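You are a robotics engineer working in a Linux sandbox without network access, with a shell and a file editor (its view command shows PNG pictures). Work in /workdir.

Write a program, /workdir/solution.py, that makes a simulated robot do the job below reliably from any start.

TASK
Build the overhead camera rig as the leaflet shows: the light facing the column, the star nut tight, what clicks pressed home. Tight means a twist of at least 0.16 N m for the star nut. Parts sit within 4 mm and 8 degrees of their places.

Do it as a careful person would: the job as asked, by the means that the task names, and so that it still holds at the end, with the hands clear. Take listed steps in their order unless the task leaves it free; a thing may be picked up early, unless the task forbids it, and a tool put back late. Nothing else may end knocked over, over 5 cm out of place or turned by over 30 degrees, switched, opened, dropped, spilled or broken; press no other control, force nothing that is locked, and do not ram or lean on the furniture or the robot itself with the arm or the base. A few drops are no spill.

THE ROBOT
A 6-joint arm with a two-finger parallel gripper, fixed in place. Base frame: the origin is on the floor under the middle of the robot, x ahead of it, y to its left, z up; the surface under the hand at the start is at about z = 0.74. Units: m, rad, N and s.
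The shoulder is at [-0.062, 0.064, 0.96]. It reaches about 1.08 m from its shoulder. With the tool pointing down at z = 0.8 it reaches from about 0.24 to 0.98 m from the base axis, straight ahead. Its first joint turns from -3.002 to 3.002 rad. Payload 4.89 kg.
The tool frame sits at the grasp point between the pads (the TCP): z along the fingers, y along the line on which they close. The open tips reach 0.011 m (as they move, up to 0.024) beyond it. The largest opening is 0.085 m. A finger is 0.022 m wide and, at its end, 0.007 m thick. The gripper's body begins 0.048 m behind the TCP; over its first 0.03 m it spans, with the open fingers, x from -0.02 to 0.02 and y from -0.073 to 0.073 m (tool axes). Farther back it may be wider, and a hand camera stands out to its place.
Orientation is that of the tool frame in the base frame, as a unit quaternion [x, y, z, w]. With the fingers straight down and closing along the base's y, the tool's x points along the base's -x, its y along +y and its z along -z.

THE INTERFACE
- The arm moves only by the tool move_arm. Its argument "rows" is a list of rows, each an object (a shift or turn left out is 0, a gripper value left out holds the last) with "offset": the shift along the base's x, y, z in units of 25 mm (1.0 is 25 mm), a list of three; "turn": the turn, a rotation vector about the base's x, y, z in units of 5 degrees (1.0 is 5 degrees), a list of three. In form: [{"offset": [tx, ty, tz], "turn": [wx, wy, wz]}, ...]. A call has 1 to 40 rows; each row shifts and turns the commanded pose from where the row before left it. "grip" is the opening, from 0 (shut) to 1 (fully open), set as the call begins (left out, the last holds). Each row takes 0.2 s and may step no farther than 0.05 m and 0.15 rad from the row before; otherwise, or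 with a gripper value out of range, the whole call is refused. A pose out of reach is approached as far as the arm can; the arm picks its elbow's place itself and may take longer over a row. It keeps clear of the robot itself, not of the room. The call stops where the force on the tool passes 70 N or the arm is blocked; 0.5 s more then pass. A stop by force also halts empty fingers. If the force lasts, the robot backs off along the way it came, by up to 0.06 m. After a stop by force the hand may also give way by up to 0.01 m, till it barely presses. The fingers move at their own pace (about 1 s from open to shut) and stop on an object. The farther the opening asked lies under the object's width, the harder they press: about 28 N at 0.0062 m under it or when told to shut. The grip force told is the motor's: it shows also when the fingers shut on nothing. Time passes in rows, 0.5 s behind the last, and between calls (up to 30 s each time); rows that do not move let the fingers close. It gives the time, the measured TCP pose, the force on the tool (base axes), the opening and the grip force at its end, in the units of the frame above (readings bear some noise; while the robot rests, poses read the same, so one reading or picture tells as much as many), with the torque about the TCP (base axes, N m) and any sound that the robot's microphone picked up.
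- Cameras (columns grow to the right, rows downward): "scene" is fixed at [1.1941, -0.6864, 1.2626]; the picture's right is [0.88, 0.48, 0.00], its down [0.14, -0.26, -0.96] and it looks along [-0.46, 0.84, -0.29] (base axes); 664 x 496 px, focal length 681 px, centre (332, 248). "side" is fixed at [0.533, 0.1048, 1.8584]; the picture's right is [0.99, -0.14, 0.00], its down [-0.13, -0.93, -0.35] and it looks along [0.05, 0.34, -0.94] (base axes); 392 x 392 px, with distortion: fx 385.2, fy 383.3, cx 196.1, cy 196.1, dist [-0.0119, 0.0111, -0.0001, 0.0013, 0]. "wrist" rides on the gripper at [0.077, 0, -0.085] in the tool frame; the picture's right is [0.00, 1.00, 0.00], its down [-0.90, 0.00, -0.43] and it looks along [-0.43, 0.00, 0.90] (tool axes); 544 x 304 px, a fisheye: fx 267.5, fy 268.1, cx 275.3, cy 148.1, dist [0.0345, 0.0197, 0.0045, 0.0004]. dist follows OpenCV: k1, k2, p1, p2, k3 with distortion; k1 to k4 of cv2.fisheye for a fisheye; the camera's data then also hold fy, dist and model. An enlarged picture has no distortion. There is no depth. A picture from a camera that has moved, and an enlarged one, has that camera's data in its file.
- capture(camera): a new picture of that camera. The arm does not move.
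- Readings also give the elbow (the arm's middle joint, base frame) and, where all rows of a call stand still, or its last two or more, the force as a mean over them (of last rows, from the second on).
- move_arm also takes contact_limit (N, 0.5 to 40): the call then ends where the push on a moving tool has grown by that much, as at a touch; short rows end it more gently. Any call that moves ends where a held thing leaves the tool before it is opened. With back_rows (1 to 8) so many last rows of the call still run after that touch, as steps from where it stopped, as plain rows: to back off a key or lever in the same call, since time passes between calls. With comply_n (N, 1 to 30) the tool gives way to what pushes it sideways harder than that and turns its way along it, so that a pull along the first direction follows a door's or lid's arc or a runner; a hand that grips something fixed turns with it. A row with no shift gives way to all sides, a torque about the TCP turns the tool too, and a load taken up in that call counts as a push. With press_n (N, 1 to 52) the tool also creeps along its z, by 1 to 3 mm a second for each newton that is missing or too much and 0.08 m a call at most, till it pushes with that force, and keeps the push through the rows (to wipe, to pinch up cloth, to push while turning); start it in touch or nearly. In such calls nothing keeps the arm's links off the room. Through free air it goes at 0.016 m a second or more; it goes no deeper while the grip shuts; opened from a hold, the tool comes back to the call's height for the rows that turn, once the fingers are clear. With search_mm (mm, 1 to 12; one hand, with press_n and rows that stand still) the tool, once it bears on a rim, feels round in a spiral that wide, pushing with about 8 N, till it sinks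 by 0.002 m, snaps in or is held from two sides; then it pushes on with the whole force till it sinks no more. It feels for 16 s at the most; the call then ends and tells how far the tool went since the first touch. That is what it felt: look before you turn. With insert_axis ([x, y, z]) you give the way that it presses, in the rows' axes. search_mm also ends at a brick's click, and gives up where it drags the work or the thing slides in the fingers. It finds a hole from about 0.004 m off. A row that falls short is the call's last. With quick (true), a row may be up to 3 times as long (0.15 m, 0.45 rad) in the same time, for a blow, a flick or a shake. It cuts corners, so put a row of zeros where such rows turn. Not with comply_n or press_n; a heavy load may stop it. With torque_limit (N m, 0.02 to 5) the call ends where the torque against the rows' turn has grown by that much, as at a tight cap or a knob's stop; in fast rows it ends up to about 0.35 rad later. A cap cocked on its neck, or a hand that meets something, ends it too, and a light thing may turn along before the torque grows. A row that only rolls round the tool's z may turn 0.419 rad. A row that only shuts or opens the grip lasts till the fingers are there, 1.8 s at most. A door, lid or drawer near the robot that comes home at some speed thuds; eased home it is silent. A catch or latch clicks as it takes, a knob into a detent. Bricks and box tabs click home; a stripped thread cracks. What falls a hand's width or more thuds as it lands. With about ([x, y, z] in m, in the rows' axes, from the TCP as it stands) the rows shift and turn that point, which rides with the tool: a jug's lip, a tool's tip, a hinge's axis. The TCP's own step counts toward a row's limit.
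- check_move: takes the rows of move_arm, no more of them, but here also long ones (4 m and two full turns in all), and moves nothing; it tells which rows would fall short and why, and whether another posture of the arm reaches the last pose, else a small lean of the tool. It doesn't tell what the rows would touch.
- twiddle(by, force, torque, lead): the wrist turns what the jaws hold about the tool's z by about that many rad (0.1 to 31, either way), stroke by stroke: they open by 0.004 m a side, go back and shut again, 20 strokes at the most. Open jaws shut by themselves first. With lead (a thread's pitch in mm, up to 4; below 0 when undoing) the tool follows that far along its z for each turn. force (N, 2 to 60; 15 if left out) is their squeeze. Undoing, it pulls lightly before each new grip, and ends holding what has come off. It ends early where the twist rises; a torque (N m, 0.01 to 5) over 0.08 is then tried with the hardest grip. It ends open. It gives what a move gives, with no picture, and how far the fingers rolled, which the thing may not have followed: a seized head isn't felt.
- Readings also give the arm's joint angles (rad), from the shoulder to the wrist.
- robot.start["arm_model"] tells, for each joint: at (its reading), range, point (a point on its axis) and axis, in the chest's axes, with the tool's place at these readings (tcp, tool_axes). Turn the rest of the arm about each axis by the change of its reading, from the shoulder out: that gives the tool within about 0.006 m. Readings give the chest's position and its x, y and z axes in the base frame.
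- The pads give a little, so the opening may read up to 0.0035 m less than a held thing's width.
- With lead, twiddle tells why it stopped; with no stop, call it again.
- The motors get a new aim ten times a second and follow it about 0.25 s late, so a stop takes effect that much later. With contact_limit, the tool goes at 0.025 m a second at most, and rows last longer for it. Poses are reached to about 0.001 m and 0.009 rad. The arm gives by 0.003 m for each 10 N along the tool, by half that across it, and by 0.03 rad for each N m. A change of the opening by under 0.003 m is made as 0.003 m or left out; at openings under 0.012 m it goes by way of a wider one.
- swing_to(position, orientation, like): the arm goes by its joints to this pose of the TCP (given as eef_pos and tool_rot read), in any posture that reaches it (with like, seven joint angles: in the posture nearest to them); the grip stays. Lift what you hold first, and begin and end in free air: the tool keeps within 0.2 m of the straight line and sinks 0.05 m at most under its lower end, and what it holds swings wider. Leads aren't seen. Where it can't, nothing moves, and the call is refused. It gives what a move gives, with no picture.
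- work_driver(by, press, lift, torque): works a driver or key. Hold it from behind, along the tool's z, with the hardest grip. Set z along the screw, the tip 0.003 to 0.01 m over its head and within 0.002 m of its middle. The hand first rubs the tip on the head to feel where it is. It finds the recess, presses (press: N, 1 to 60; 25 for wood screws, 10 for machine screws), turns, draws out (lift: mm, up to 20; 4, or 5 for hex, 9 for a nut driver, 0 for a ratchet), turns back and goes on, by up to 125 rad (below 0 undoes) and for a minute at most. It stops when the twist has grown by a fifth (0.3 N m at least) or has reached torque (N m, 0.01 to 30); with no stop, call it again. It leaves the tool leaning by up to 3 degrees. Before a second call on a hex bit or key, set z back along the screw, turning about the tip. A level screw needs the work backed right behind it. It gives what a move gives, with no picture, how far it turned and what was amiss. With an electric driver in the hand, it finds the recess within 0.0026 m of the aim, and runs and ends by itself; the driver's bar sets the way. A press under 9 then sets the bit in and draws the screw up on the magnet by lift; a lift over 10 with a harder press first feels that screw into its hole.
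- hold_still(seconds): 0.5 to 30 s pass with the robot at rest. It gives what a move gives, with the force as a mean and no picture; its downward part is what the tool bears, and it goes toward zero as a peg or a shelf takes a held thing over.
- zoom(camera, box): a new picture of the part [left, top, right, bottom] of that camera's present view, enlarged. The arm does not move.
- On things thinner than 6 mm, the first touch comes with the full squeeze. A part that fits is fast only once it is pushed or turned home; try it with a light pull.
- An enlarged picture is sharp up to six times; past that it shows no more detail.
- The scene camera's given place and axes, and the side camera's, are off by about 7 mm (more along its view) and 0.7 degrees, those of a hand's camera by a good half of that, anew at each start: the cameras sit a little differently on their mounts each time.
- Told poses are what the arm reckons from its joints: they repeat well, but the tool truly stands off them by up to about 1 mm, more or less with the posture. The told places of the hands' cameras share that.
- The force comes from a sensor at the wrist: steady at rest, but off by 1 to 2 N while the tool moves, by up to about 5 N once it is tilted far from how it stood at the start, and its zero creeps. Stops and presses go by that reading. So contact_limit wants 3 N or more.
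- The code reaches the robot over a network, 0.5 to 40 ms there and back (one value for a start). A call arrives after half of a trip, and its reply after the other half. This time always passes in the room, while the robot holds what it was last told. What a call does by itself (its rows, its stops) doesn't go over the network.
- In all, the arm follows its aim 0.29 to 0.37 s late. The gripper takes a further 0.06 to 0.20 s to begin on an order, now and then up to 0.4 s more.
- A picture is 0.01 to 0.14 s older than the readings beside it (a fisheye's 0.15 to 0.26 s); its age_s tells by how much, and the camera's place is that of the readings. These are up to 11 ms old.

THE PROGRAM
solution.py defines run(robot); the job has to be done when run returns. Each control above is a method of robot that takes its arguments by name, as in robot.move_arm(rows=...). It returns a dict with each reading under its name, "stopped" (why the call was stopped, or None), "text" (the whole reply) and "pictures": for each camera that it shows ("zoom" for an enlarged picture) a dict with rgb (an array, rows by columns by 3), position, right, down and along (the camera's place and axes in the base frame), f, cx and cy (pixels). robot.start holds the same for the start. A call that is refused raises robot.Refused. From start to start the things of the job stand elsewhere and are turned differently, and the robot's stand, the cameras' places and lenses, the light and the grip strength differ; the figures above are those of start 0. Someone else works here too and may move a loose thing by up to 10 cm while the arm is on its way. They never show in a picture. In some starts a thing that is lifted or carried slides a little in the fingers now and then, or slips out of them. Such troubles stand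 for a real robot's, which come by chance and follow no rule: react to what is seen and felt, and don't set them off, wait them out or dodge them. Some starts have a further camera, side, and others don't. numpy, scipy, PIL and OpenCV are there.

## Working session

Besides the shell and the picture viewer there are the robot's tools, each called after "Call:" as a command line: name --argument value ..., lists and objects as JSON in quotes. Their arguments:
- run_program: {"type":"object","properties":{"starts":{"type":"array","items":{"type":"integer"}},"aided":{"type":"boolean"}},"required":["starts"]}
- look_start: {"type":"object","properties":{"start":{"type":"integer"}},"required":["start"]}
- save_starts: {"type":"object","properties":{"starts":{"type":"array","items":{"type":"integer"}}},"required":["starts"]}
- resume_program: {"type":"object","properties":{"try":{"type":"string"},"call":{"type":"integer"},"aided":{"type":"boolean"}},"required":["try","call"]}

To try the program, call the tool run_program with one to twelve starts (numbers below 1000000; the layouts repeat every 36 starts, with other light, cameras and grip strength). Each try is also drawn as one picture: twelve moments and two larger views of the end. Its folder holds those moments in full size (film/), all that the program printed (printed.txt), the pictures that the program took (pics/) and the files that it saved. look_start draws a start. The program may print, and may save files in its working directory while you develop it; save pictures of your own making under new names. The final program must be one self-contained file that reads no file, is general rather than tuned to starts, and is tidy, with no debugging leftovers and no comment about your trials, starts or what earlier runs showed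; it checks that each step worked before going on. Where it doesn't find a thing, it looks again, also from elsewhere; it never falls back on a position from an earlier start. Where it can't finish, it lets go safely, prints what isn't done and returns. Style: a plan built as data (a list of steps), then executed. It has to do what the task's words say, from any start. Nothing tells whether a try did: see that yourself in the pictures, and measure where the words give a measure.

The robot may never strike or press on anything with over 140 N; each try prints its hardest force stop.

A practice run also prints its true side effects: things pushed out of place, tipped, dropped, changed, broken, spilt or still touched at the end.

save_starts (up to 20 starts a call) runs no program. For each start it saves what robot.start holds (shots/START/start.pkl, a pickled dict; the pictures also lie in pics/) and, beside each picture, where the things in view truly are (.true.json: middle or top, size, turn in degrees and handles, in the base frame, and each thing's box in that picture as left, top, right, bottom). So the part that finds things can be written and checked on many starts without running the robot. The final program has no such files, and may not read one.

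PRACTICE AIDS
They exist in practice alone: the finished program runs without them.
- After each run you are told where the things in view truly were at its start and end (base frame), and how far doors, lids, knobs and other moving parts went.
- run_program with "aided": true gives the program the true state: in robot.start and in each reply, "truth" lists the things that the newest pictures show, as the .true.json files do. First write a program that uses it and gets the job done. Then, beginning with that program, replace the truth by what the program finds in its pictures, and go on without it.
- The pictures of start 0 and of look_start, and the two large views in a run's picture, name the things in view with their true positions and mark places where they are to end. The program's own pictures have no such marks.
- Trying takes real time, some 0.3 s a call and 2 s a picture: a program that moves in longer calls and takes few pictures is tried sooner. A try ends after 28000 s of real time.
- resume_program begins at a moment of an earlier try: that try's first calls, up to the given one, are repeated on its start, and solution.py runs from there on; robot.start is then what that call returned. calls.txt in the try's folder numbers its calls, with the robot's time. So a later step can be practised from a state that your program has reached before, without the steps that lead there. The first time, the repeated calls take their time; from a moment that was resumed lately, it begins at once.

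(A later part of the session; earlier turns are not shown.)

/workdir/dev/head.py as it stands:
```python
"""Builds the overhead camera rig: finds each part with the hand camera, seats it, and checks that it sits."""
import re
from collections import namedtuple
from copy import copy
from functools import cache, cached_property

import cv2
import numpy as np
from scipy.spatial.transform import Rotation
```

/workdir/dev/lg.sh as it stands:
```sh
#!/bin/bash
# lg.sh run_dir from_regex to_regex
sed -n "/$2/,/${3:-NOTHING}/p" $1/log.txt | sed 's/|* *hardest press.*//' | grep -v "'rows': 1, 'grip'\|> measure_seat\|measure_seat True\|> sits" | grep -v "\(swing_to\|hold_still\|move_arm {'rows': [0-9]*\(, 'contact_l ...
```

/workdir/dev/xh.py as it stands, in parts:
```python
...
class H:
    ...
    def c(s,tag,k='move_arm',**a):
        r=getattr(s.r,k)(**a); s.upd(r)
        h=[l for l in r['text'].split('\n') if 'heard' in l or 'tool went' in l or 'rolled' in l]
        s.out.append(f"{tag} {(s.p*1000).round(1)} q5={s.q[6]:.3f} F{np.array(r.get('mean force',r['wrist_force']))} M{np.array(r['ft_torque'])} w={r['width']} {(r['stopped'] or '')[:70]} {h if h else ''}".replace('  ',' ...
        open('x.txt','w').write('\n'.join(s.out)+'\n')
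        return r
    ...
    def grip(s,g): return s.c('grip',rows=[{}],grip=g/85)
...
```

```bash
cd /workdir && W=200 dev/lg.sh runs/024_start4 "> advance light" | head -70; grep -h "load .* N" runs/024_start4/log.txt | head -0; cat dev/xh.py
```

```text
 985 > advance light #663
 995.8 fit 119 stand [122,123] q=0.59 n=353 moved [0 0 -0.] [-0 0 -0.] at [633.5 394.92 761.78] tilt 0.2
 995.8 follow stand True [-1.06 -0.5 -0.5]
 995.8 > locate light #671
1005.9 fit 120 light [124,125] q=0.84 n=381 moved [-0.49 -0.79 0.37] [1.97 -1.39 -0.43] at [832.17 128.08 758.45] tilt 89.6
1005.9 fit 121 light [124,125] q=0.81 n=381 moved [-0.01 -0.2 0.15] [-0.06 0.04 -0.02] at [832.16 127.88 758.6] tilt 89.6
1005.9 light vote 0.69
1005.9 transfer light 8.24 w 0.056 z [-0.87 0 -0.5] at [15.31 0 73.84] q [-0.16 1.11 0.81 1.55 1.19 0.77] stop (array([330 ,-178.79,8.]),array([-0.,-0.,1.]))
1005.9 > take light #678
1018 fit 122 light [124,125,126] q=0.85 n=576 moved [0.49 0.67 0.18] [0.06 0.05 0.19] at [832.65 128.55 758.78] tilt 89.7
1018 fit 123 light [126] q=0.87 n=194 moved [0.03 -0.05 0.05] [-0.82 -0.25 0.1] at [832.68 128.5 758.83] tilt 88.8
1026 fit 124 light [127] q=0.88 n=152 moved [-0 -0 -0.] [-0 0 0.] at [832.66 128.76 784.28] tilt 89.0
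1026 load 1.4 N moved [-0.46 -0.07 0.2] [0.22 -0.68 -0.21]
1026 > set_down #689
1032.3 fit 125 light [128] q=0.76 n=152 moved [-0 -0 0.] [0 -0 0.] at [803.6 108.04 815.7] tilt 0.2
1032.3 load 0.9 N moved [-0.41 0.91 -0.16] [-0.01 0.03 -0.14]
1037.7 #696 {15,cl: 3} [805.3 91.5 821.3] F [-1 1.7 0.9] M [0.02,-0.08,-0.14] w 0.056 40.4 STOP12 
1040.2 > advance light #698
1052.1 fit 126 stand [129,130] q=0.53 n=360 moved [0 0 0.] [-0 0 0.] at [633.59 394.83 762.19] tilt 0.2
1052.1 follow stand True [0.09 -0.09 0.41]
1052.1 > locate light #707
1061 fit 127 light [131,132] q=0.80 n=292 moved [-0.56 1.21 0.76] [-0.27 0.09 -0.13] at [804 108.4 791.39] tilt 0.0
1061 fit 128 light [131,132] q=0.78 n=292 moved [-0.04 0.13 0.25] [0.01 0.01 -0.] at [803.96 108.54 791.64] tilt 0.1
1061 light vote 0.61
1061 transfer light 3.02 w 0.02 z [0 0.97 -0.26] at [0 -8.57 67.3] q [-0.05 0.71 1.76 0.63 -1.52 -0.01] stop None
1061 > take light #716
1072.1 fit 129 light [131,132,133] q=0.80 n=421 moved [-0.25 -0.69 -0.84] [-0.02 -0.08 0.03] at [803.71 107.85 790.8] tilt 0.0
1072.1 fit 130 light [133] q=0.77 n=129 moved [-0.02 0 -0.08] [-0 -0.49 0.03] at [803.68 107.85 790.72] tilt 0.5
1080.8 fit 131 light [134] q=0.66 n=42 moved [0 0 0.] [-0 -0 0.] at [803.94 108.16 815.24] tilt 1.3
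1080.8 load 1.1 N moved [0.27 -0.56 0.07] [-0.02 1.07 -0.51]
1080.8 > line_up light #729
1086.2 fit 132 light [135] q=0.69 n=42 moved [-0 0 -0.] [-0 -0 -0.] at [737.89 361.08 827.] tilt 0.1
1086.2 load 1.2 N moved [0.13 -0.17 0.27] [-0.06 0.28 -0.07]
1086.2 fit 133 stand [135] q=0.46 n=33 moved [-0.22 -0.75 0.24] [0.03 -0.03 -0.1] at [633.36 394.08 762.43] tilt 0.2
1088.2 > lower light #735
1090.4 #736 {10,cl: 4} [733 354.5 839.2] F [-0.7 0.4 1.1] M [0.06,0.03,-0.09] w 0.02 41.2 STOP9 
1092 #737 {5,cl: 5} [733.2 354.2 838.9] F [-1.1 0.5 0.7] M [0.08,0.07,-0.07] w 0.02 42.3 STOP5 
1094.8 #738 {4,press_n: 9.0,search_mm: 4} [733.3 354.8 830.8] F [-1.4 0.1 2.4] M [-0.05,0.16,-0.05] w 0.02 41.6 stopped in row 4: it sank and bears again,or is held from two sides the tool went since 
1096.3 #739 {4,press_n: 1.0} [733.3 354.8 831.] F [-1.4 0.2 1.4] M [-0.07,0.2,-0.06] w 0.02 41.5 
1097.5 #740 {4,cl: 6} [733.2 354.7 830.9] F [-1.5 0 1.5] M [0.01,0.1,-0.13] w 0.02 41.2 STOP3 
1097.5 height 4.8 0 0
1097.5 > press light #740
1098.9 #741 {4,press_n: 6.0} [733.2 354.7 830.9] F [-1.8 -0.2 3.8] M [-0.02,0.11,-0.08] w 0.02 41.8 
1100.4 #742 {4,press_n: 10.0} [733.2 354.7 830.9] F [-2.6 0.2 9.1] M [0.0,0.18,-0.19] w 0.02 41.9 
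1101.8 #743 {4,press_n: 14.0} [733.1 354.5 830.3] F [-3.1 0 12.6] M [0.06,0.17,-0.11] w 0.02 41.8 
1103.3 #744 {4,press_n: 18.0} [733.3 354.4 826.5] F [-2.4 0.4 9.] M [0.03,0.16,-0.09] w 0.02 41.9 heard: snap
1105.5 #745 {8,press_n: 1.0} [733.5 354.5 826.5] F [-1.3 0.4 1.2] M [-0.03,0.19,-0.14] w 0.02 41.8 
1105.5 height 0.4 1 0
1116 fit 134 stand [136,137] q=0.62 n=264 moved [0 0 0.] [-0 0 0.] at [633.63 394.21 761.91] tilt 0.3
1116 follow stand True [0.26 0.13 -0.53]
1116 fit 135 light [136,137] q=0.81 n=257 moved [0.83 0.15 0.72] [-0.27 0.58 -0.03] at [739.11 360.99 800.91] tilt 0.9
1116 light vote 0.4
1116 sits True [0.4 0.73 0.64 0.03]
1116 > review #755
1129.8 fit 136 boom [138,139,140] q=0.43 n=278 moved [-0 -0 0.] [0 0 -0.] at [592.03 437.31 944.28] tilt 1.5
1129.8 follow boom True [1.21 0.23 0.09]
1129.8 fit 137 counterweight [138,139,140] q=0.68 n=489 moved [-0.95 0.31 0.76] [0.39 -0.48 1.39] at [529.1 515.7 948.56] tilt 1.5
1129.8 sits True [0.95 0.73 0.58 0.01]
1129.8 fit 138 boom [138,139,140] q=0.46 n=275 moved [-0 -0 -0.] [0 0 -0.] at [592.29 437.61 943.99] tilt 2.1
1129.8 follow boom True [0.26 0.3 -0.29]
1129.8 fit 139 camera [138,139,140] q=0.56 n=291 moved [-1.03 -0.21 0.4] [0.69 -1.02 0.71] at [644.02 370.52 936.45] tilt 1.4
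1129.8 sits True [0.52 0.37 1.2 0.75]
1129.8 follow boom True [-0.12 -0.46 -0.02]
1129.8 fit 140 camera [138,139,140] q=0.15 n=190 moved [0 0 0.] [-0 0 0.] at [643.3 369.99 935.23] tilt 1.9
1129.8 follow camera True [-0.73 -0.53 -1.22]
1129.8 fit 141 battery [138,139,140] q=0.39 n=301 moved [-0.53 -1.14 5.12] [2.1 -2.23 -1.5] at [643.91 368.6 975.66] tilt 2.4
1129.8 sits False [0.72 4.79 2.66 1.12]
1129.8 fit 142 boom [138,139,140] q=0.22 n=185 moved [-0 -0 -0.] [-0 -0 0.] at [590.2 438.09 943.92] tilt 1.6
1129.8 follow boom True [-1.97 0.94 -0.05]
1129.8 fit 143 microphone [138,139,140] q=0.36 n=136 moved [1.3 -2.93 -0.81] [1.85 -0.49 18.18] at [605.23 418.16 958.56] tilt 2.2
import numpy as np
from scipy.spatial.transform import Rotation as Rot
np.set_printoptions(precision=2,suppress=True,linewidth=200)
class H:
    def __init__(s,robot): s.r=robot; s.upd(robot.start); s.out=[]
    def upd(s,r):
        s.last=r; s.p=np.array(r['eef_pos']); s.R=Rot.from_quat(r['tool_rot']).as_matrix(); s.q=r['joint angles']
    def c(s,tag,k='move_arm',**a):
        r=getattr(s.r,k)(**a); s.upd(r)
        h=[l for l in r['text'].split('\n') if 'heard' in l or 'tool went' in l or 'rolled' in l]
        s.out.append(f"{tag} {(s.p*1000).round(1)} q5={s.q[6]:.3f} F{np.array(r.get('mean force',r['wrist_force']))} M{np.array(r['ft_torque'])} w={r['width']} {(r['stopped'] or '')[:70]} {h if h else ''}".replace('  ',' '))
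        open('x.txt','w').write('\n'.join(s.out)+'\n')
        return r
    def roll(s,a,n=1,dz=0,tag='roll',**k): return s.c(tag,rows=[{'turn':list(s.R[:,2]*np.degrees(a)/5/n),'offset':[0,0,dz/25/n]}]*n,**k)
    def move(s,d,n=1,tag='move',**k): return s.c(tag,rows=[{'offset':list(np.array(d)/25/n)}]*n,**k)
    def grip(s,g): return s.c('grip',rows=[{}],grip=g/85)
    def press(s,f,n=4,axis=(0,0,-1),**k): return s.c(f'press{f}',rows=[{}]*n,press_n=f,insert_axis=list(axis),**k)
```

```bash
cd /workdir && W=230 dev/lg.sh runs/024_start2 "^1066.0 *load" | head -20; grep -n "REFUSED" runs/024_start*/log.txt | cut -c1-150 | head -30; grep "#573" runs/024_start2/log.txt | cut -c1-600;  cat dev/e_vision.py
```

```text
1066 load 0.8 N moved [0.53 0.08 0.32] [-0.1 0.03 0.27]
1070.9 #690 {15,cl: 3} [638.6 209 817.5] F [-1.2 -2.6 4.1] M [-0.27,0.33,0.14] w 0.02 39.4 STOP10 
1073.8 > advance light #692
1083.7 fit 129 stand [127,128] q=0.55 n=339 moved [0 0 0.] [-0 0 0.] at [534.83 475.69 762.72] tilt 0.3
1083.7 follow stand True [0.02 -0.52 0.68]
1083.7 > locate light #701
1092.3 fit 130 light [129,130] q=0.89 n=294 moved [-0.51 0.46 -1.18] [0.37 0.5 0.11] at [644.17 215.24 791.56] tilt 0.3
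1092.3 fit 131 light [129,130] q=0.86 n=294 moved [-0.13 0.01 0.2] [0.11 0.07 0.03] at [644.04 215.24 791.76] tilt 0.4
1092.3 light vote 0.44
1092.3 transfer light 3.76 w 0.02 z [0 0.97 -0.26] at [0 -13.4 68.59] q [-0.24 1.02 2.17 4.27 0.59 2.74] stop None
1092.3 > take light #708
1104.5 fit 132 light [129,130,131] q=0.86 n=422 moved [0.27 -0.76 0.04] [-0.26 -0.17 -0.04] at [644.31 214.48 791.8] tilt 0.1
1104.5 fit 133 light [131] q=0.82 n=128 moved [-0.13 -0.13 0.18] [0.02 -0.04 0.06] at [644.18 214.36 791.98] tilt 0.1
1113.2 fit 134 light [132] q=0.68 n=50 moved [-0 0 0.] [-0 -0 -0.] at [644.49 214.52 817.45] tilt 0.7
1113.2 load 1 N moved [0.18 -0.18 0.11] [0.03 0.75 -0.21]
1113.2 > line_up light #720
1116.6 REFUSED swing_to it found no way there; nothing moved
1116.6 ! Setback in line_up there is no free way
1116.6 ! Setback in advance there is no free way
1117.6 > set_down #722
runs/024_start2/log.txt:506: 887.6    REFUSED swing_to it found no way there; nothing moved
runs/024_start2/log.txt:589:1052.5    REFUSED swing_to it found no way there; nothing moved
runs/024_start2/log.txt:593:1053.5    REFUSED swing_to it found no way there; nothing moved
runs/024_start2/log.txt:626:1116.6    REFUSED swing_to it found no way there; nothing moved
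runs/024_start2/log.txt:660:1174.6    REFUSED swing_to it found no way there; nothing moved
runs/024_start2/log.txt:694:1228.6    REFUSED swing_to it found no way there; nothing moved
 892.8    #573 move_arm {'rows': 39} [ 438.5  480.1 1074.6] F [-2.  -2.6  1.5] M [0.32, 0.0, 0.35] w 0.0853 0.1  out of reach, approached as far as the arm can: row 14 (row 14: the arm would meet the robot's body; short by 0.005 m and 0.017 rad)
# ---------------------------------------------------------------- pictures

def camera_pose(picture):
    axes = np.array([picture['right'], picture['down'], picture['along']]).T
    return pose(Rotation.from_matrix(axes).as_matrix(), picture['position'])


def pixels(picture, points):
    """Where points in a camera's own axes show in its picture, pinhole or fisheye."""
    flat = points[..., :2] / np.maximum(points[..., 2:], 1e-3)
    if picture.get('model') == 'fisheye':
        angle = np.arctan(np.linalg.norm(flat, axis=-1, keepdims=True))
        flat = unit(flat) * angle * np.polyval(np.r_[picture['dist'][::-1], 1], angle ** 2)
    return flat * picture['f'] + (picture['cx'], picture['cy'])


def colour_cast(pictures):
    """The colour that grey things have in these pictures, with a mean of one."""
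    rgb = np.concatenate([picture[::6, ::6].reshape(-1, 3) for picture in pictures]) + 1.0
    rgb = rgb[(rgb.max(axis=1) < 250) & (rgb.max(axis=1) > 70)]
    rgb /= rgb.mean(axis=1, keepdims=True)
    return np.median(rgb[np.ptp(rgb, axis=1) < 0.36], axis=0)


def colour_maps(rgb, cast):
    """For each of COLOURS, how well each pixel agrees with it (0 to 255)."""
    smooth = cv2.GaussianBlur(rgb.astype(np.float32), (0, 0), 1.0)
    burnt = ramp(smooth.min(axis=-1), 215, 245)
    r, g, b = np.moveaxis(smooth / cast.astype(np.float32) + 12, -1, 0)
    top = np.maximum(np.maximum(r, g), b)
    warm, redness, level = np.log(r / b), np.log(r / g), top / max(np.percentile(top[::4, ::4], 85), 150)
    grey = np.maximum(ramp(warm, 0.36, 0.2) * ramp(warm, -0.42, -0.28), burnt)
    pine = ramp(warm, 0.25, 0.4) * ramp(redness, 0.36, 0.26) * ramp(warm - redness, 0.75, 0.6)
    maps = {BLACK: ramp(np.abs(warm), 0.55, 0.35) * ramp(level, 0.62, 0.42),
            SLATE: ramp(warm, 0.06, -0.04) * ramp(warm, -0.5, -0.35) * ramp(level, 0.2, 0.32),
            METAL: np.maximum(grey * ramp(level, 0.3, 0.5), 0.5 * ramp(warm, 0.1, 0.25) * ramp(warm, 1.0, 0.8)),
            WHITE: grey * ramp(level, 0.55, 0.8),
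            RED: ramp(redness, 0.6, 0.8),
            BLUE: ramp(warm, -0.35, -0.55),
            YELLOW: ramp(warm - redness, 0.55, 0.75) * ramp(redness, 0.5, 0.38),
            PINE: pine,
            TEAK: ramp(warm, 0.3, 0.45) * ramp(redness, 0.24, 0.34) * ramp(redness, 0.8, 0.6)}
    return (255 * np.stack([0 * top] + [maps[colour] for colour in COLOURS])).astype(np.uint8)


class Eye:
    """What is known of the hand camera: its told place on the tool, that place's error, its colour cast."""

    def __init__(self, picture, tool):
        self.lens, self.mount = picture, inv(tool) @ camera_pose(picture)
        self.error, self.cast = np.zeros(6), colour_cast([picture['rgb']])


class View:
    """An enlarged picture of the hand camera, and the maps that are read from it."""
    HEADINGS = 8

    def __init__(self, picture, eye, opening):
        self.picture, self.eye, self.rgb, self.told = picture, eye, picture['rgb'], camera_pose(picture)
        self.f, self.centre = picture['f'], np.array([picture['cx'], picture['cy']]) - 0.5
        self.size = np.array(self.rgb.shape[1::-1])
        self.clear = np.ones(self.rgb.shape[:2], np.uint8)
        balls = finger_balls(opening)
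        centres = carry(inv(nudged(eye.mount, eye.error)), balls[:, :3])
        for spot, radius in zip(self.project(centres), (balls[:, 3] + 3 * MM) * self.f / centres[:, 2]):
            cv2.circle(self.clear, (int(spot[0]), int(spot[1])), int(radius), 0, -1)
        self.clear[:4] = self.clear[-4:] = self.clear[:, :4] = self.clear[:, -4:] = 0

    @property
    def camera(self):
        return nudged(self.told, self.eye.error)

    @cached_property
    def shade(self):
        return cv2.GaussianBlur(1.5 * np.log(self.rgb.astype(np.float32) + 60), (0, 0), 1.0)

    @cached_property
    def colours(self):
        return colour_maps(self.rgb, self.eye.cast)

    @cached_property
    def edge_distances(self):
        """For each heading of an edge, every pixel's distance to the nearest such edge."""
        dx, dy = ((cv2.Sobel(self.shade, cv2.CV_32F, *order) * 1000 / 8).astype(np.int16) for order in ((1, 0), (0, 1)))
        strength = np.hypot(dx, dy)
        channel = strength.argmax(axis=-1)[..., None]
        dx, dy = (np.take_along_axis(d, channel, -1)[..., 0] for d in (dx, dy))
        floor = max(16, 3 * np.median(strength.max(axis=-1)))
        edges = cv2.Canny(dx, dy, floor, 1.8 * floor, L2gradient=True) > 0
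        heading = np.arctan2(-dx.astype(np.float32), dy) / np.pi * self.HEADINGS
        maps = []
        for k in range(self.HEADINGS):
            near = np.abs((heading - k + self.HEADINGS / 2) % self.HEADINGS - self.HEADINGS / 2) < 1
            maps.append(np.minimum(cv2.distanceTransform(np.uint8(~(edges & near)), cv2.DIST_L2, 3), 255))
        return np.array(maps, np.uint8)

    def project(self, points):
        """Pixels of points given in the camera's axes."""
        return points[..., :2] / np.maximum(points[..., 2:], 0.01) * self.f + self.centre.astype(points.dtype)

    def cells(self, spots):
        """Rows and columns of pixels; what lies outside the picture falls on its border."""
        return (np.clip(spots[..., 1] + 0.5, 0, self.size[1] - 1).astype(np.intp),
                np.clip(spots[..., 0] + 0.5, 0, self.size[0] - 1).astype(np.intp))

    def cells_of(self, points):
        return self.cells(self.project(carry(inv(self.camera), points)))

    def nearest_edges(self, points, tangents, bright, blur):
        """Looks across each model edge (camera axes) for the picture's edge: its pixel, its normal, how good it is."""
        spots = self.project(points)
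        along = unit(self.project(points + tangents * 1e-4) - spots)
        across = along[:, ::-1] * (1, -1)
        sigma = np.maximum(blur * self.f / points[:, 2:], 0.8)
        steps = np.arange(-int(2.5 * sigma.mean()) - 3, int(2.5 * sigma.mean()) + 4)
        grid = spots[:, None] + steps[:, None] * across[:, None]
        profile = sum(cv2.remap(self.shade, (grid + k * along[:, None]).astype(np.float32), None, cv2.INTER_LINEAR,
                                borderMode=cv2.BORDER_REPLICATE) for k in (-2, 0, 2)) / 3
        slope = (profile[:, 2:] - profile[:, :-2]) / 2
        sign = np.sign(((self.project(points + bright * 1e-4) - spots) * across).sum(axis=1, keepdims=True))
        slope = np.where(sign != 0, np.maximum(sign * slope.sum(axis=-1), 0), np.linalg.norm(slope, axis=-1))
        before, peak, after = slope[:, :-2], slope[:, 1:-1], slope[:, 2:]
        offset = steps[2:-2] + np.clip((before - after) / (2 * (before - 2 * peak + after) - 1e-9), -1, 1)
        strength = ((peak > before) & (peak >= after)) * peak ** 2 / (peak ** 2 + (0.03 * max(1, blur / MM)) ** 2)
        worth = strength * np.exp(-0.5 * (offset / sigma) ** 2)
        best = np.arange(len(spots)), worth.argmax(axis=1)
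        return spots + offset[best][:, None] * across, across, worth[best]


def likeness(part, poses, views, blur):
    """How well each of many poses explains the views' edges, within `blur`, and their colours (0 to 1)."""
    edge_sum, colour_sum, edge_count, colour_count = np.zeros((4, len(poses)))
    n = part.SKETCH_EDGES
    for view in views:
        relative = (inv(view.camera) @ poses).astype(np.float32)
        middles = part.middle(relative)
        margin = part.radius * view.f / np.maximum(middles[:, 2:], 0.05) / 2
        framed = np.flatnonzero((np.abs(view.project(middles) - view.size / 2) < view.size / 2 + margin).all(axis=1))
        for chunk in np.array_split(framed, 1 + len(framed) // 2000) if len(framed) else ():
            points, colours = part.sketches(inv(relative[chunk])[:, :3, 3])
            spots = view.project(carry(relative[chunk], points))
            along = spots[:, n:2 * n] - spots[:, :n]
            heading = np.rint(np.arctan2(along[..., 1], along[..., 0]) * (view.HEADINGS / np.pi)).astype(np.intp) % view.HEADINGS
            cells = view.cells(spots[:, :n])
            off = view.edge_distances[(heading, *cells)] * (middles[chunk, 2:] / view.f / blur).astype(np.float32)
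            clear = view.clear[cells]
            edge_sum[chunk] += (np.exp(-0.5 * off * off) * clear).sum(axis=1)
            edge_count[chunk] += clear.sum(axis=1)
            cells = view.cells(spots[:, 2 * n:])
            clear = view.clear[cells]
            colour_sum[chunk] += (view.colours[(colours, *cells)] * clear).sum(axis=1) / 255
            colour_count[chunk] += clear.sum(axis=1)
    return edge_sum / (edge_count + 0.4 * n) * colour_sum / (colour_count + 2)


def matches(part, T, view, shift, blur, hiders):
    """The part's edge points that show in a view, with the picture's edges near them."""
    camera = nudged(view.camera, np.r_[shift, 0, 0, 0])
    relative = inv(camera) @ T
    seen, outline = part.seen_edges(inv(relative)[:3, 3])
    keep = np.flatnonzero(view.clear[view.cells(view.project(carry(relative, part.points[seen])))])
    keep = keep[::1 + len(keep) // 350]
    keep = keep[~hiders.hide(carry(T, part.points[seen[keep]] + part.lift[seen[keep]]), camera[:3, 3])]
    if len(keep) < 12:
        return None
    seen, rot = seen[keep], relative[:3, :3]
    points, tangents = carry(relative, part.points[seen]), part.tangents[seen] @ rot.T
    spots, across, worth = view.nearest_edges(points, tangents, part.bright[seen] @ rot.T, blur)
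    planes = unit(np.c_[across, -(across * (spots - view.centre)).sum(axis=1) / view.f])
    weight = np.where(outline[keep], 1, 0.5) * np.linalg.norm(np.cross(tangents, unit(points)), axis=1)
    by_part = np.c_[planes @ rot, np.cross(part.points[seen], planes @ rot)]
    return (planes * points).sum(axis=1), by_part, -np.c_[planes, np.cross(points, planes)], worth, weight


def colour_match(part, T, views, hiders):
    agree = total = 0
    for view in views:
        seen, facing = part.seen_skin((inv(T) @ view.camera)[:3, 3])
        points = carry(T, part.skin[seen] + part.normals[seen] * 0.2 * MM)
        cells = view.cells_of(points)
        weight = facing * view.clear[cells] * ~hiders.hide(points, view.camera[:3, 3])
        agree, total = agree + weight @ view.colours[(part.colours[seen], *cells)] / 255, total + weight.sum()
    return agree / (total + 1)


Fit = namedtuple('Fit', 'pose quality shown', defaults=[0])  # shown: how many edge points were in view
COARSE, FINE = np.array([3, 3, 2, 2, 1.5, 1, 1, 0.7, 0.5, 0.5]) * MM, np.array([1.5, 1, 0.7, 0.5, 0.4, 0.3, 0.3]) * MM


def leeway(shift, degrees, axes=np.eye(3)):
    """Weights that tie a pose to its guess: how far it may shift (mm) along and turn about the given axes."""
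    turn = np.kron(np.eye(2), axes)
    return turn @ np.diag(np.r_[np.ones(3) * shift * MM, np.radians(np.ones(3) * degrees)] ** -2) @ turn.T


FLAT = leeway((30, 30, 0.3), (0.1, 0.1, 5))


def refine(part, guess, views, hiders=Solids(), blurs=COARSE, tie=leeway(10, 15), calibrate=False):
    """Fits the part's edges to the views. Each view but the last may be slightly shifted, as the arm's readings are."""
    T, shifts, eye = guess, np.zeros((len(views), 3)), views[0].eye
    hiders = hiders.between(part.middle(guess), part.radius + 0.02, [view.camera[:3, 3] for view in views])
    for blur in blurs:
        H, g = np.zeros((12 + shifts.size,) * 2), np.zeros(12 + shifts.size)
        drift = inv(guess) @ T
        H[:6, :6], g[:6] = tie, tie @ np.r_[drift[:3, 3], rotvec(drift[:3, :3])]
        H[6:12, 6:12] = leeway(5, 0.6) if calibrate else leeway(1e-3, 1e-4)
        g[6:12] = calibrate * H[6:12, 6:12] @ eye.error
        stiffness = np.repeat(np.r_[np.full(len(views) - 1, 0.4), 0.4 if calibrate else 0.02] * MM, 3) ** -2
        H[12:, 12:], g[12:] = np.diag(stiffness), stiffness * shifts.ravel()
        found = total = 0
        for k, view in enumerate(views):
            match = matches(part, T, view, shifts[k], blur, hiders)
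            if match is None:
                continue
            off, by_part, by_camera, worth, weight = match
            J = np.c_[by_part, by_camera, by_camera[:, :3]]
            W = J.T * worth * weight * min(1, 60 / len(off)) / (0.6 * blur) ** 2
            columns = np.r_[:12, 12 + 3 * k:15 + 3 * k]
            H[np.ix_(columns, columns)] += W @ J
            g[columns] += W @ off
            found, total = found + worth @ weight, total + weight.sum()
        step = -np.linalg.solve(H, g)
        T, shifts = nudged(T, step[:6]), shifts + step[12:].reshape(-1, 3)
        if calibrate:
            eye.error = eye.error + step[6:12]
    return Fit(T, found / (total + 10) * np.sqrt(colour_match(part, T, views, hiders)), total)


def levelled(T):
    """The pose stood flat on the table."""
    return pose(frame(Z, T[:3, 0]), (*T[:2, 3], TABLE_HEIGHT))


def calibrate(guess, views, rng):
    """Finds the hand camera's error together with the stand's pose."""
    eye, best, error = views[0].eye, Fit(guess, 0), np.zeros(6)
    for scatter in (0, 1, 1, 1, 1, 0.6, 0.6, 0.3, 0.3):
        eye.error = error + rng.normal(size=6) * scatter * (3, 3, 6, 3, 3, 3) * MM
        fit = refine(STAND, levelled(best.pose), views, blurs=np.r_[6 * MM, 5 * MM, 4 * MM, COARSE], tie=FLAT, calibrate=True)
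        if fit.quality > best.quality:
            best, error = fit, eye.error
    eye.error = error
    return refine(STAND, levelled(best.pose), views, blurs=FINE, tie=FLAT, calibrate=True)


def distinct(part, poses, scores, count, apart_by):
    """Indices of the best poses, no two of them alike."""
    order = np.argsort(-scores)[:4000]
    middles, rot = part.middle(poses[order]), poses[order, :3, :3]
    alive, chosen = scores[order] > 0.4 * scores.max(), []
    while alive.any() and len(chosen) < count:
        k = alive.argmax()
        chosen.append(order[k])
        alike = np.einsum('nij,sij->ns', rot, rot[k] @ part.symmetries[:, :3, :3]).max(axis=1) > 1 + 2 * np.cos(0.5)
        alive &= ~(alike & (np.linalg.norm(middles - middles[k], axis=1) < apart_by))
    return np.array(chosen, int)


def search(part, views, feet, rng, hiders=Solids(), rests=None, count=8):
    """The part's best fits to the views among poses that rest at these points (n, 3)."""
    views = [view for view in views if view.clear[view.cells_of(feet)].any()]
    turns, starts = max(18, int(part.radius / 4 / MM)), []
    for rest in rests or part.rests:
        about = max(1, int(np.ceil(turns / part.turns))) if abs(rest[2, 2]) > 0.99 else turns
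        rot = spin(Z, np.arange(about) * 2 * np.pi / about / (part.turns if about < turns else 1)) @ rest
        at_origin = part.laid(rot, np.zeros((about, 3)))
        middles = feet + part.middle(at_origin[0])
        spots = feet[promising(part, views, middles) & (hiders.distance(middles) > 0)]
        starts.append(shifted(np.tile(at_origin, (len(spots), 1, 1)), np.repeat(spots, about, axis=0)))
    return sift(part, np.concatenate(starts), views, rng, hiders, count)


def scattered(part, T, rng, shift, degrees, axes=np.eye(3), count=6000):
    """Random poses around T, shifted (mm) along and turned about the given axes through the part's middle."""
    size = rng.random((count, 1))
    turn = Rotation.from_rotvec(rng.normal(size=(count, 3)) * size * np.radians(degrees) @ axes.T).as_matrix()
    rot = turn @ T[:3, :3]
    return pose(rot, part.middle(T) + rng.normal(size=(count, 3)) * size * shift * MM @ axes.T - rot @ part.centre)


def sift(part, poses, views, rng, hiders, count):
    """The best fits that grow from many rough poses."""
    if len(poses):
        poses = poses[distinct(part, poses, likeness(part, poses, views, 4 * MM), 6 * count, 0.012)]
    if not len(poses):
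        return []
    for size, blur in ((4, 3), (4, 2.5), (3, 2), (2, 1.5), (1.5, 1.2), (1, 1)):
        steps = rng.normal(size=(len(poses), 50, 6)) * size * MM * np.r_[1, 1, 1, [1 / part.radius] * 3] * rng.random((len(poses), 50, 1))
        steps[:, 0] = 0
        turn = Rotation.from_rotvec(1.5 * steps[..., 3:].reshape(-1, 3)).as_matrix().reshape(len(poses), -1, 3, 3)
        rot = turn @ poses[:, None, :3, :3]
        trials = pose(rot, part.middle(poses)[:, None] + steps[..., :3] - rot @ part.centre)
        scores = likeness(part, trials.reshape(-1, 4, 4), views, blur * MM).reshape(len(poses), -1)
        poses = trials[np.arange(len(poses)), scores.argmax(axis=1)]
    best = distinct(part, poses, scores.max(axis=1), count, 0.008)
    return sorted((refine(part, T, views, hiders, COARSE[3:]) for T in poses[best]), key=lambda fit: -fit.quality)


def promising(part, views, middles):
    """Which points have some of the part's colours, and an edge, near them in the views that show them."""
    good, shown = np.zeros((2, len(middles)))
    for view in views:
        cells = view.cells_of(middles)
        scale = view.f / np.linalg.norm(middles - view.camera[:3, 3], axis=1)
        coloured = np.uint8(view.colours[np.unique(part.colours)].max(axis=0) > 160)
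        near_colour = cv2.distanceTransform(1 - cv2.erode(coloured, np.ones((3, 3))), cv2.DIST_L2, 3)[cells] < 10 * MM * scale
        near_edge = view.edge_distances[(slice(None), *cells)].min(axis=0) < 0.7 * part.radius * scale
        good, shown = good + near_colour * near_edge * view.clear[cells], shown + view.clear[cells]
    return good > 0.5 * shown


def light_vote(T, views, hiders):
    """Positive if the views show the light's yellow dots on its -x face, negative if on the other; 0 if they don't tell."""
    vote = 0
    for view in views:
        eye = view.camera[:3, 3]
        facing = unit(eye - LIGHT.middle(T)) @ T[:3, 0]
        points = carry(T, MM * grid([10.5 * np.sign(facing)], np.linspace(-21, 21, 25), np.linspace(52, 78, 16)))
        cells = view.cells_of(points)
        shown = (view.clear[cells] > 0) & ~hiders.hide(points, eye)
        if abs(facing) > 0.25 and shown.mean() > 0.5:
            red, _, blue = view.rgb[cells][shown].T + 12.0
            dotted = np.ptp(np.percentile(np.log(red / blue), (25, 90))) > 0.2
            vote += -facing if dotted else 0.6 * facing
    return vote


def find_table(pictures, base):
    """The frame of the table in front of the robot (x along the wall, y toward it), from where pictures show wood."""
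    cell, half = 0.01, 130
    axis = np.arange(-half, half + 1) * cell
    plane = np.stack(np.broadcast_arrays(axis[None], axis[:, None], TABLE_HEIGHT), axis=-1)
    wood = np.zeros(plane.shape[:2], np.float32)
    for picture in pictures:
        maps = colour_maps(picture['rgb'], colour_cast([picture['rgb']])).astype(np.float32) / 255
        evidence = np.maximum(maps[TEAK], 0.3 * maps[PINE]) - np.maximum(maps[WHITE], maps[METAL] > 0.6)
        spots = pixels(picture, carry(inv(camera_pose(picture)), plane)).astype(np.float32)
        wood += cv2.remap(evidence, spots, None, cv2.INTER_LINEAR)
    length, depth = np.rint(np.ptp(TABLE.corners, axis=0)[:2] / cell).astype(int)
    best = -np.inf, None
    for degrees in range(360):
        warp = cv2.getRotationMatrix2D((half, half), degrees, 1)
        level = cv2.warpAffine(np.clip(wood, -1, 1), warp, wood.shape)
        score = (2 * cv2.boxFilter(level, -1, (length, depth), normalize=False)
                 - cv2.boxFilter(level, -1, (length + 12, depth + 12), normalize=False))
        rot = spin(Z, np.radians(degrees))
        offset = plane - base @ rot
        score[(np.abs(offset[..., 0]) > 0.5) | (offset[..., 1] < 0.3) | (offset[..., 1] > 1.0)] = -np.inf
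        if score.max() > best[0]:
            best = score.max(), pose(rot, rot @ (plane.reshape(-1, 3)[score.argmax()] - TABLE.centre * (1, 1, 0)))
    return Fit(best[1], best[0] / (length * depth))
```

```bash
cd /workdir && ls runs/024_start2 | head; grep -n -E "^ *(571|572|573|574|680|681|682|683|684)\b" runs/024_start2/calls.txt | cut -c1-400; sed -n 583,596p runs/024_start2/log.txt | cut -c1-250
```

```text
calls.txt
film
film.png
log.pkl
log.txt
pics
printed.txt
solution.py
571:571 887.6 s hold_still
572:572 887.6 s zoom
573:573 892.8 s move_arm
574:574 894.5 s swing_to
680:680 1048.8 s hold_still
681:681 1048.8 s zoom
682:682 1052.5 s swing_to
683:683 1053.5 s hold_still
684:684 1058.5 s hold_still
1044.5    #677 move_arm {'rows': 14, 'contact_limit': 6} [638.3 208.  816.8] F [-1.6 -2.4  3.5] M [-0.25, 0.32, 0.1] w 0.034 0.0  
1045.9    #678 move_arm {'rows': 1, 'grip': 0.0} [638.4 208.  816.9] F [-1.5 -2.3  3.6] M [-0.28, 0.34, 0.11] w 0.02 38.9  
1047.8    #679 move_arm {'rows': 6, 'contact_limit': 15} [638.3 208.  841.8] F [-1.3 -2.1  2.4] M [-0.22, 0.29, 0.1] w 0.02 38.6  
1048.8   fit 127 light [125] q=0.67 n=43 moved [-0.  0.  0.] [-0. -0.  0.] at [644.13 213.74 816.47] tilt 0.4
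1048.8    load 1.4 N moved [-0.08 -0.45 -0.21] [ 0.04  0.53 -0.22]
1048.8 > line_up light #681
1052.5    REFUSED swing_to it found no way there; nothing moved
1052.5 ! Setback in line_up there is no free way
1052.5 ! Setback in advance there is no free way
1053.5 > set_down  #683
1053.5    REFUSED swing_to it found no way there; nothing moved
1053.5 ! Setback in set_down there is no free way
1058.5 > set_down  #684
1066.0   fit 128 light [126] q=0.67 n=43 moved [-0.  0.  0.] [ 0.  0. -0.] at [644.47 214.86 816.16] tilt 0.4
```

```bash
cd /workdir && diff <(sed -n '1,/^import time,pickle/p' runs/024_start4/solution.py) <(cat dev/head.py dev/[a-j]_*.py) | head -20; cat runs/024_start4/printed.txt | tail -30; ls runs/024_start4/film; python3 -c "
import json;d=json.load(open('shots/0/pics/000_side.true.json'));print(type(d)); 
for t in (d if isinstance(d,list) else d.get('things',d)): print({k:v for k,v in t.items() if k!='box'})" | cut -c1-260
```

```text
2043d2042
< import time,pickle
the fingers did not get hold of the windscreen
the fingers did not get hold of the windscreen
the fingers did not get hold of the windscreen
the fingers did not get hold of the windscreen
the camera is not in its place
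the camera is not in its place
the camera is not in its place
the camera is not in its place
the camera is not in its place
not done: battery, windscreen
cpu 147
00_0s.png
01_40s.png
02_103s.png
03_162s.png
04_227s.png
05_314s.png
06_451s.png
07_620s.png
08_805s.png
09_993s.png
10_1161s.png
11_1296s.png
<class 'dict'>
{'name': 'slate stand', 'centre': [0.654, 0.507, 0.762], 'size': [0.26, 0.18, 0.044], 'yaw': -53.0, 'tilt': 0, 'foot_top_z': [0.74, 0.784]}
{'name': 'red boom', 'centre': [0.347, 0.618, 0.775], 'size': [0.239, 0.066, 0.054], 'yaw': -45.0, 'tilt': 0, 'foot_top_z': [0.748, 0.802]}
{'name': 'counterweight', 'centre': [0.413, 0.858, 0.759], 'size': [0.046, 0.046, 0.028], 'yaw': -167.0, 'tilt': 13, 'foot_top_z': [0.738, 0.779]}
{'name': 'small camera', 'centre': [0.902, 0.201, 0.779], 'size': [0.054, 0.044, 0.063], 'yaw': -141.0, 'tilt': 0, 'foot_top_z': [0.748, 0.811]}
{'name': 'black column', 'centre': [0.425, 0.766, 0.806], 'size': [0.022, 0.022, 0.116], 'yaw': -45.0, 'tilt': 0, 'foot_top_z': [0.748, 0.864]}
{'name': 'silver column', 'centre': [0.496, 0.695, 0.798], 'size': [0.022, 0.022, 0.1], 'yaw': -45.0, 'tilt': 0, 'foot_top_z': [0.748, 0.848]}
{'name': 'star nut', 'centre': [0.395, 0.73, 0.758], 'size': [0.033, 0.033, 0.02], 'yaw': 91.0, 'tilt': 0, 'foot_top_z': [0.748, 0.768]}
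{'name': 'battery pack', 'centre': [0.75, 0.294, 0.759], 'size': [0.042, 0.03, 0.022], 'yaw': 9.0, 'tilt': 0, 'foot_top_z': [0.748, 0.77]}
{'name': 'microphone', 'centre': [0.696, 0.269, 0.754], 'size': [0.022, 0.022, 0.06], 'yaw': 138.0, 'tilt': 104, 'foot_top_z': [0.736, 0.773]}
{'name': 'foam windscreen', 'centre': [0.863, 0.117, 0.768], 'size': [0.036, 0.036, 0.041], 'yaw': -106.0, 'tilt': 0, 'foot_top_z': [0.748, 0.789]}
{'name': 'video light', 'centre': [0.752, 0.136, 0.75], 'size': [0.02, 0.056, 0.085], 'yaw': -108.0, 'tilt': 90, 'foot_top_z': [0.74, 0.76]}
{'name': 'column board', 'centre': [0.404, 0.674, 0.748], 'size': [0.25, 0.24, 0.016], 'yaw': -45.0, 'tilt': 0, 'foot_top_z': [0.74, 0.756]}
{'name': 'gas cartridge', 'centre': [-0.042, 0.759, 0.774], 'size': [0.052, 0.138, 0.052], 'yaw': -45.0, 'tilt': 0, 'foot_top_z': [0.748, 0.8]}
{'name': 'cartridge rest', 'centre': [-0.04, 0.762, 0.748], 'size': [0.05, 0.11, 0.016], 'yaw': -45.0, 'tilt': 0, 'foot_top_z': [0.74, 0.756]}
```

View /workdir/runs/024_start4/film.png

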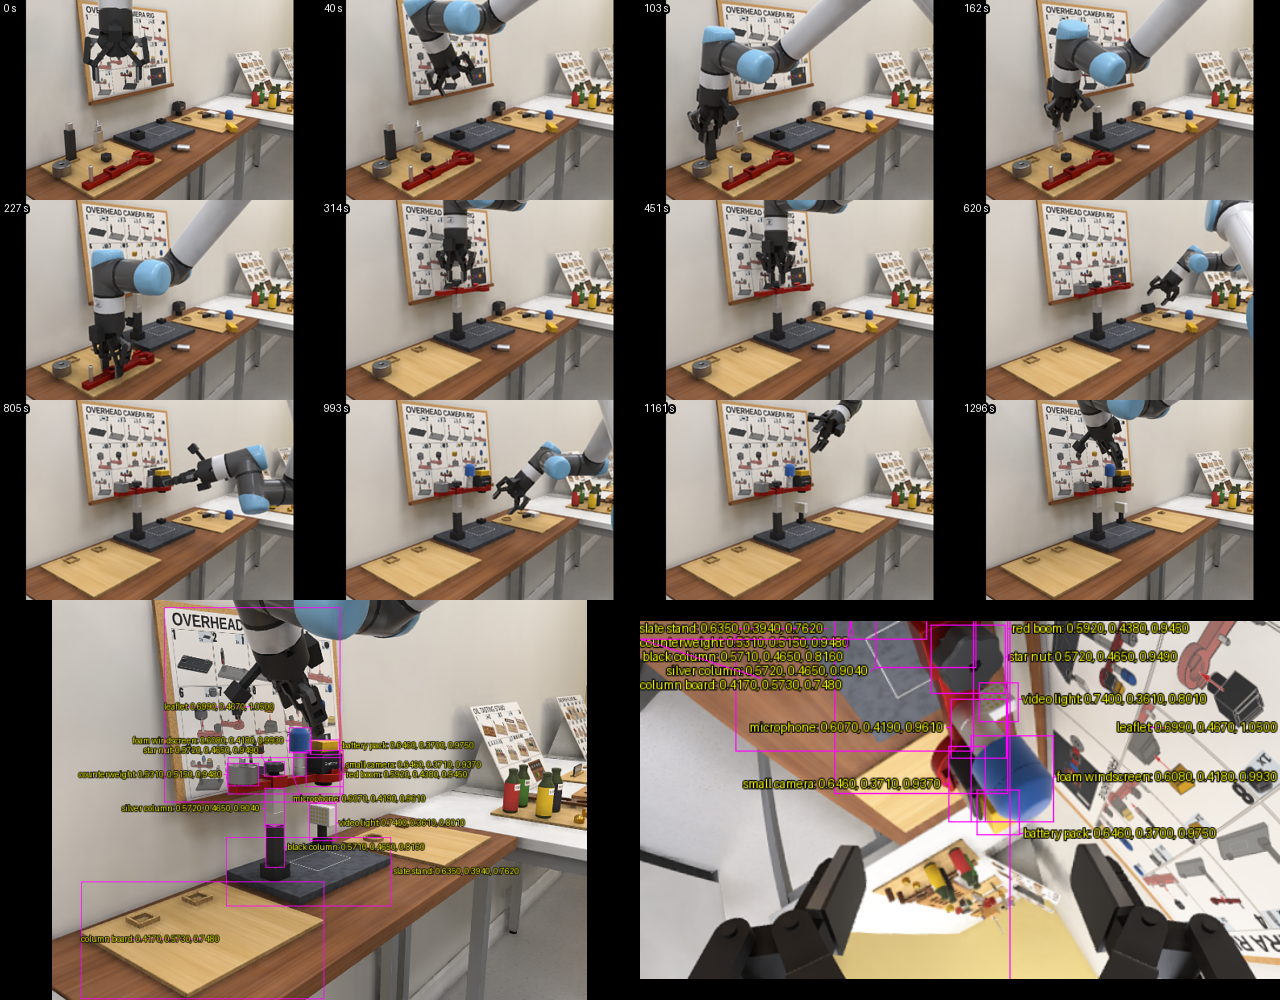

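```bash
cd /workdir && W=200 dev/lg.sh runs/024_start4 "> review" | sed -n 14,50p; python3 -c "
import json;d=json.load(open('shots/0/pics/000_side.true.json'));print(d.keys())"
```

```text
1129.8 sits False [0.72 4.79 2.66 1.12]
1129.8 fit 142 boom [138,139,140] q=0.22 n=185 moved [-0 -0 -0.] [-0 -0 0.] at [590.2 438.09 943.92] tilt 1.6
1129.8 follow boom True [-1.97 0.94 -0.05]
1129.8 fit 143 microphone [138,139,140] q=0.36 n=136 moved [1.3 -2.93 -0.81] [1.85 -0.49 18.18] at [605.23 418.16 958.56] tilt 2.2
1129.8 sits True [1.05 -0.26 4.77 0.42]
1129.8 fit 144 microphone [138,139,140] q=0.41 n=119 moved [-0 -0 -0.] [0 -0 -0.] at [605.74 419.28 957.7] tilt 1.6
1129.8 follow microphone True [0.82 1.51 -3.17]
1129.8 fit 145 windscreen [138,139,140] q=0.58 n=319 moved [0.89 -0.71 4.65] [-0.04 0.25 -2.23] at [607.17 417.94 992.58] tilt 1.7
1129.8 sits False [0.96 4.67 0.2 0.]
1129.8 > advance battery #766
1143.3 follow boom True [-1.82 1.38 -1.02]
1143.3 fit 146 camera [141,142] q=0.09 n=9 moved [-0 0 0.] [-0 -0 0.] at [629.21 381.71 936.04] tilt 2.0
1143.3 follow camera False [-9.67 8.11 -0.05]
1143.3 > measure_stand #774
1152.4 fit 147 stand [143,144] q=0.69 n=359 moved [0.62 0.45 -0.17] [-0.11 0.05 0.02] at [634.18 394.59 761.83] tilt 0.1
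1152.4 fit 148 stand [143,144] q=0.69 n=359 moved [0.03 0.06 -0.17] [-0.11 0.05 0.01] at [634.18 394.59 761.83] tilt 0.1
1152.4 fit 149 stand [143,144] q=0.69 n=359 moved [0.22 0.27 -0.17] [-0.11 0.05 0.16] at [634.18 394.59 761.83] tilt 0.1
1167.7 follow boom False [0 0 0.]
1167.7 fit 150 camera [145,146,147] q=0 n=0 moved [0 0 0.] [0 -0 -0.] at [629.36 381.81 935.93] tilt 1.9
1167.7 follow camera False [0 0 0.]
1167.7 measure_seat False
1167.7 ! Setback in advance the camera is not in its place
1167.7 > advance battery #794
1178 follow boom False [0 0 0.]
1178 fit 151 camera [148,149] q=0 n=0 moved [0 0 0.] [0 -0 -0.] at [629.36 381.81 935.93] tilt 1.9
1178 follow camera False [0 0 0.]
1178 > measure_stand #802
1188.5 fit 152 stand [150,151] q=0.76 n=312 moved [0.12 0.34 -0.07] [0.02 0.02 -0.06] at [634.28 394.89 761.93] tilt 0.0
1188.5 fit 153 stand [150,151] q=0.76 n=312 moved [0.02 -0.02 -0.06] [0.02 0.02 -0.] at [634.28 394.89 761.94] tilt 0.0
1188.5 fit 154 stand [150,151] q=0.45 n=373 moved [-2.41 2.7 -0.15] [0.01 0.04 -0.02] at [650.37 377.11 761.85] tilt 0.0
1204 follow boom False [0 0 0.]
1204 fit 155 camera [152,153,154] q=0.09 n=10 moved [-0 -0 0.] [0 -0 0.] at [629.36 381.73 936.] tilt 1.8
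1204 follow camera False [0 0 0.]
1204 measure_seat False
1204 ! Setback in advance the camera is not in its place
1204 > advance battery #824
1212.3 follow boom False [0 0 0.]
dict_keys(['time_s', 'things'])
```

```bash
cd /workdir && python3 -c "
import pickle,numpy as np
d=pickle.load(open('runs/024_start4/log.pkl','rb'))
for k,T in d['poses'].items(): print(k,np.linalg.svd(T[:3,:3])[1].round(4))"; grep -E "#(49[89]|50[0-4]) " runs/024_start0/log.txt | cut -c1-200; grep -E "#(61[5-9]|62[0-9]|63[0-4]) " runs/024_start0/log.txt | cut -c1-200
cat dev/xh.py > solution.py; cat >> solution.py <<'E'
def run(robot):
    h=H(robot)
    for g in (34,32,29,26,23,20,16,10,0):
        r=h.grip(g); h.out[-1]+=f" {g} {r['gripper_force']}"
        r=h.c('rest','hold_still',seconds=.5); h.out[-1]+=f" {g} {r['gripper_force']}"
    h.grip(50)
E
```

```text
stand [1. 1. 1.]
column board [1. 1. 1.]
camera board [1. 1. 1.]
black column [1. 1. 1.]
silver column [1. 1. 1.]
boom [0.8198 0.8195 0.6721]
star nut [1. 1. 1.]
counterweight [0.8218 0.8216 0.6754]
camera [0.7843 0.7841 0.6153]
battery [0.7843 0.7841 0.6153]
microphone [0.8759 0.8757 0.7673]
windscreen [0.8759 0.8757 0.7673]
light [1. 1. 1.]
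 825.2    #500 move_arm {'rows': 1} [865.  118.1 820. ] F [ 0.5 -0.7  0.3] M [0.12, 0.06, 0.03] w 0.0499 0.1  
 827.9    #501 move_arm {'rows': 10, 'contact_limit': 6} [865.3 117.8 780.7] F [ 0.6 -0.2  0.5] M [0.06, 0.08, 0.04] w 0.0499 0.1  
 829.2    #502 move_arm {'rows': 1, 'grip': 0.376} [865.2 117.7 781. ] F [ 0.6 -0.1  0.9] M [0.01, 0.07, 0.03] w 0.0304 20.8  
 830.1    #503 move_arm {'rows': 6, 'contact_limit': 15} [865.3 117.8 789.3] F [ 0.6 -0.6 -0.4] M [0.11, 0.07, 0.01] w 0.0347 0.2 stopped in row 3: the held thing left the tool 
 831.6    #504 move_arm {'rows': 1} [865.3 117.8 785.1] F [ 0.6 -0.1  0.1] M [0.05, 0.07, 0.03] w 0.0357 0.1  
1014.2    #616 move_arm {'rows': 1} [890.5 172.5 819.5] F [ 0.8 -0.7  0.4] M [0.11, 0.1, 0.06] w 0.0504 0.0  
1016.9    #617 move_arm {'rows': 10, 'contact_limit': 6} [890.6 172.5 779.5] F [ 0.7 -0.4  0.5] M [0.05, 0.08, 0.05] w 0.0504 0.0  
1018.2    #618 move_arm {'rows': 1, 'grip': 0.376} [890.6 172.5 779.7] F [ 0.9 -0.3  0.9] M [0.06, 0.11, 0.06] w 0.0329 2.6  
1020.1    #619 move_arm {'rows': 6, 'contact_limit': 15} [890.8 172.5 804.9] F [ 0.8 -1.  -0.4] M [0.15, 0.1, 0.03] w 0.0329 2.7  
1026.4    #625 move_arm {'rows': 2, 'contact_limit': 8} [ 630.3  537.4 1030.2] F [ 0.9 -0.5  0.5] M [0.11, 0.12, 0.04] w 0.0329 2.5  
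1028.8    #628 move_arm {'rows': 2} [ 629.2  539.  1021.7] F [ 0.7 -1.   0.7] M [0.19, 0.1, 0.05] w 0.0329 2.0  
1029.7    #629 move_arm {'rows': 1} [ 629.   539.  1021.8] F [ 0.6 -0.9  0.6] M [0.16, 0.09, 0.05] w 0.0329 2.3  
1032.5    #630 move_arm {'rows': 11, 'contact_limit': 4} [ 629.1  538.6 1011.8] F [ 0.2 -0.7  0.4] M [0.14, 0.04, 0.06] w 0.0329 3.2  
1034.7    #631 move_arm {'rows': 8, 'contact_limit': 4} [ 629.4  538.2 1002.4] F [ 1.2 -0.8  0.9] M [0.16, 0.12, 0.04] w 0.0329 2.8 stopped in row 8: the force on the tool changed by as much as was as
1036.4    #632 move_arm {'rows': 4, 'press_n': 6.0} [ 629.   537.9 1000.6] F [ 1.6 -0.9  4.2] M [0.12, 0.03, 0.05] w 0.0329 3.2  
1037.9    #633 move_arm {'rows': 4, 'press_n': 10.0} [629.  538.3 996. ] F [ 1.5 -1.1  4.4] M [0.14, 0.08, 0.05] w 0.0329 2.6  
1040.2    #634 move_arm {'rows': 8, 'press_n': 1.0} [629.1 538.5 996.3] F [ 0.9 -0.9  1.2] M [0.15, 0.1, 0.05] w 0.0329 2.0  
```

Call:
resume_program --try "024_start0" --call 501

```text
start 0: the program ran to its end; ended at 851 s after 19 calls; force stops 0; side effects: none; picture: runs/025_start0/film.png
truly, at the start (base frame, m): slate stand middle [0.654, 0.507, 0.762], turned -53.0 degrees; red boom middle [0.347, 0.618, 0.775], turned -45.0 degrees; counterweight middle [0.413, 0.858, 0.759], turned -167.0 degrees; small camera middle [0.902, 0.201, 0.779], turned -141.0 degrees; black column middle [0.425, 0.766, 0.806], turned -45.0 degrees; silver column middle [0.496, 0.695, 0.798], turned -45.0 degrees; star nut middle [0.395, 0.73, 0.758], turned 91.0 degrees; battery pack middle [0.75, 0.294, 0.759], turned 9.0 degrees; microphone middle [0.696, 0.269, 0.754], turned 138.0 degrees; foam windscreen middle [0.863, 0.117, 0.768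], turned -106.0 degrees; video light middle [0.752, 0.136, 0.75], turned -108.0 degrees; column board middle [0.404, 0.674, 0.748], turned -45.0 degrees; gas cartridge middle [-0.042, 0.759, 0.774], turned -45.0 degrees; cartridge rest middle [-0.04, 0.762, 0.748], turned -45.0 degrees
truly, at the end (base frame, m): slate stand middle [0.654, 0.507, 0.762], turned -53.0 degrees; red boom middle [0.616, 0.555, 0.945], turned -56.0 degrees; counterweight middle [0.56, 0.637, 0.948], turned 115.0 degrees; small camera middle [0.664, 0.484, 0.937], turned 123.0 degrees; black column middle [0.597, 0.583, 0.816], turned -55.0 degrees; silver column middle [0.597, 0.583, 0.904], turned -55.0 degrees; star nut middle [0.597, 0.583, 0.949], turned 73.0 degrees; battery pack middle [0.665, 0.484, 0.974], turned -57.0 degrees; microphone middle [0.629, 0.536, 0.961], turned -161.0 degrees; foam windscreen middle [0.863, 0.116, 0.768], turned -106.0 degrees; video light middle [0.752, 0.136, 0.75], turned -108.0 degrees; camera board middle [0.872, 0.259, 0.748], turned -42.0 degrees; chilli oil bottle middle [1.04, -0.068, 0.806], turned -45.0 degrees; lemon oil bottle middle [0.98, -0.128, 0.806], turned -45.0 degrees; dome nut middle [0.92, -0.188, 0.758], turned -45.0 degrees; basil oil bottle middle [1.096, -0.125, 0.806], turned -45.0 degrees
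```

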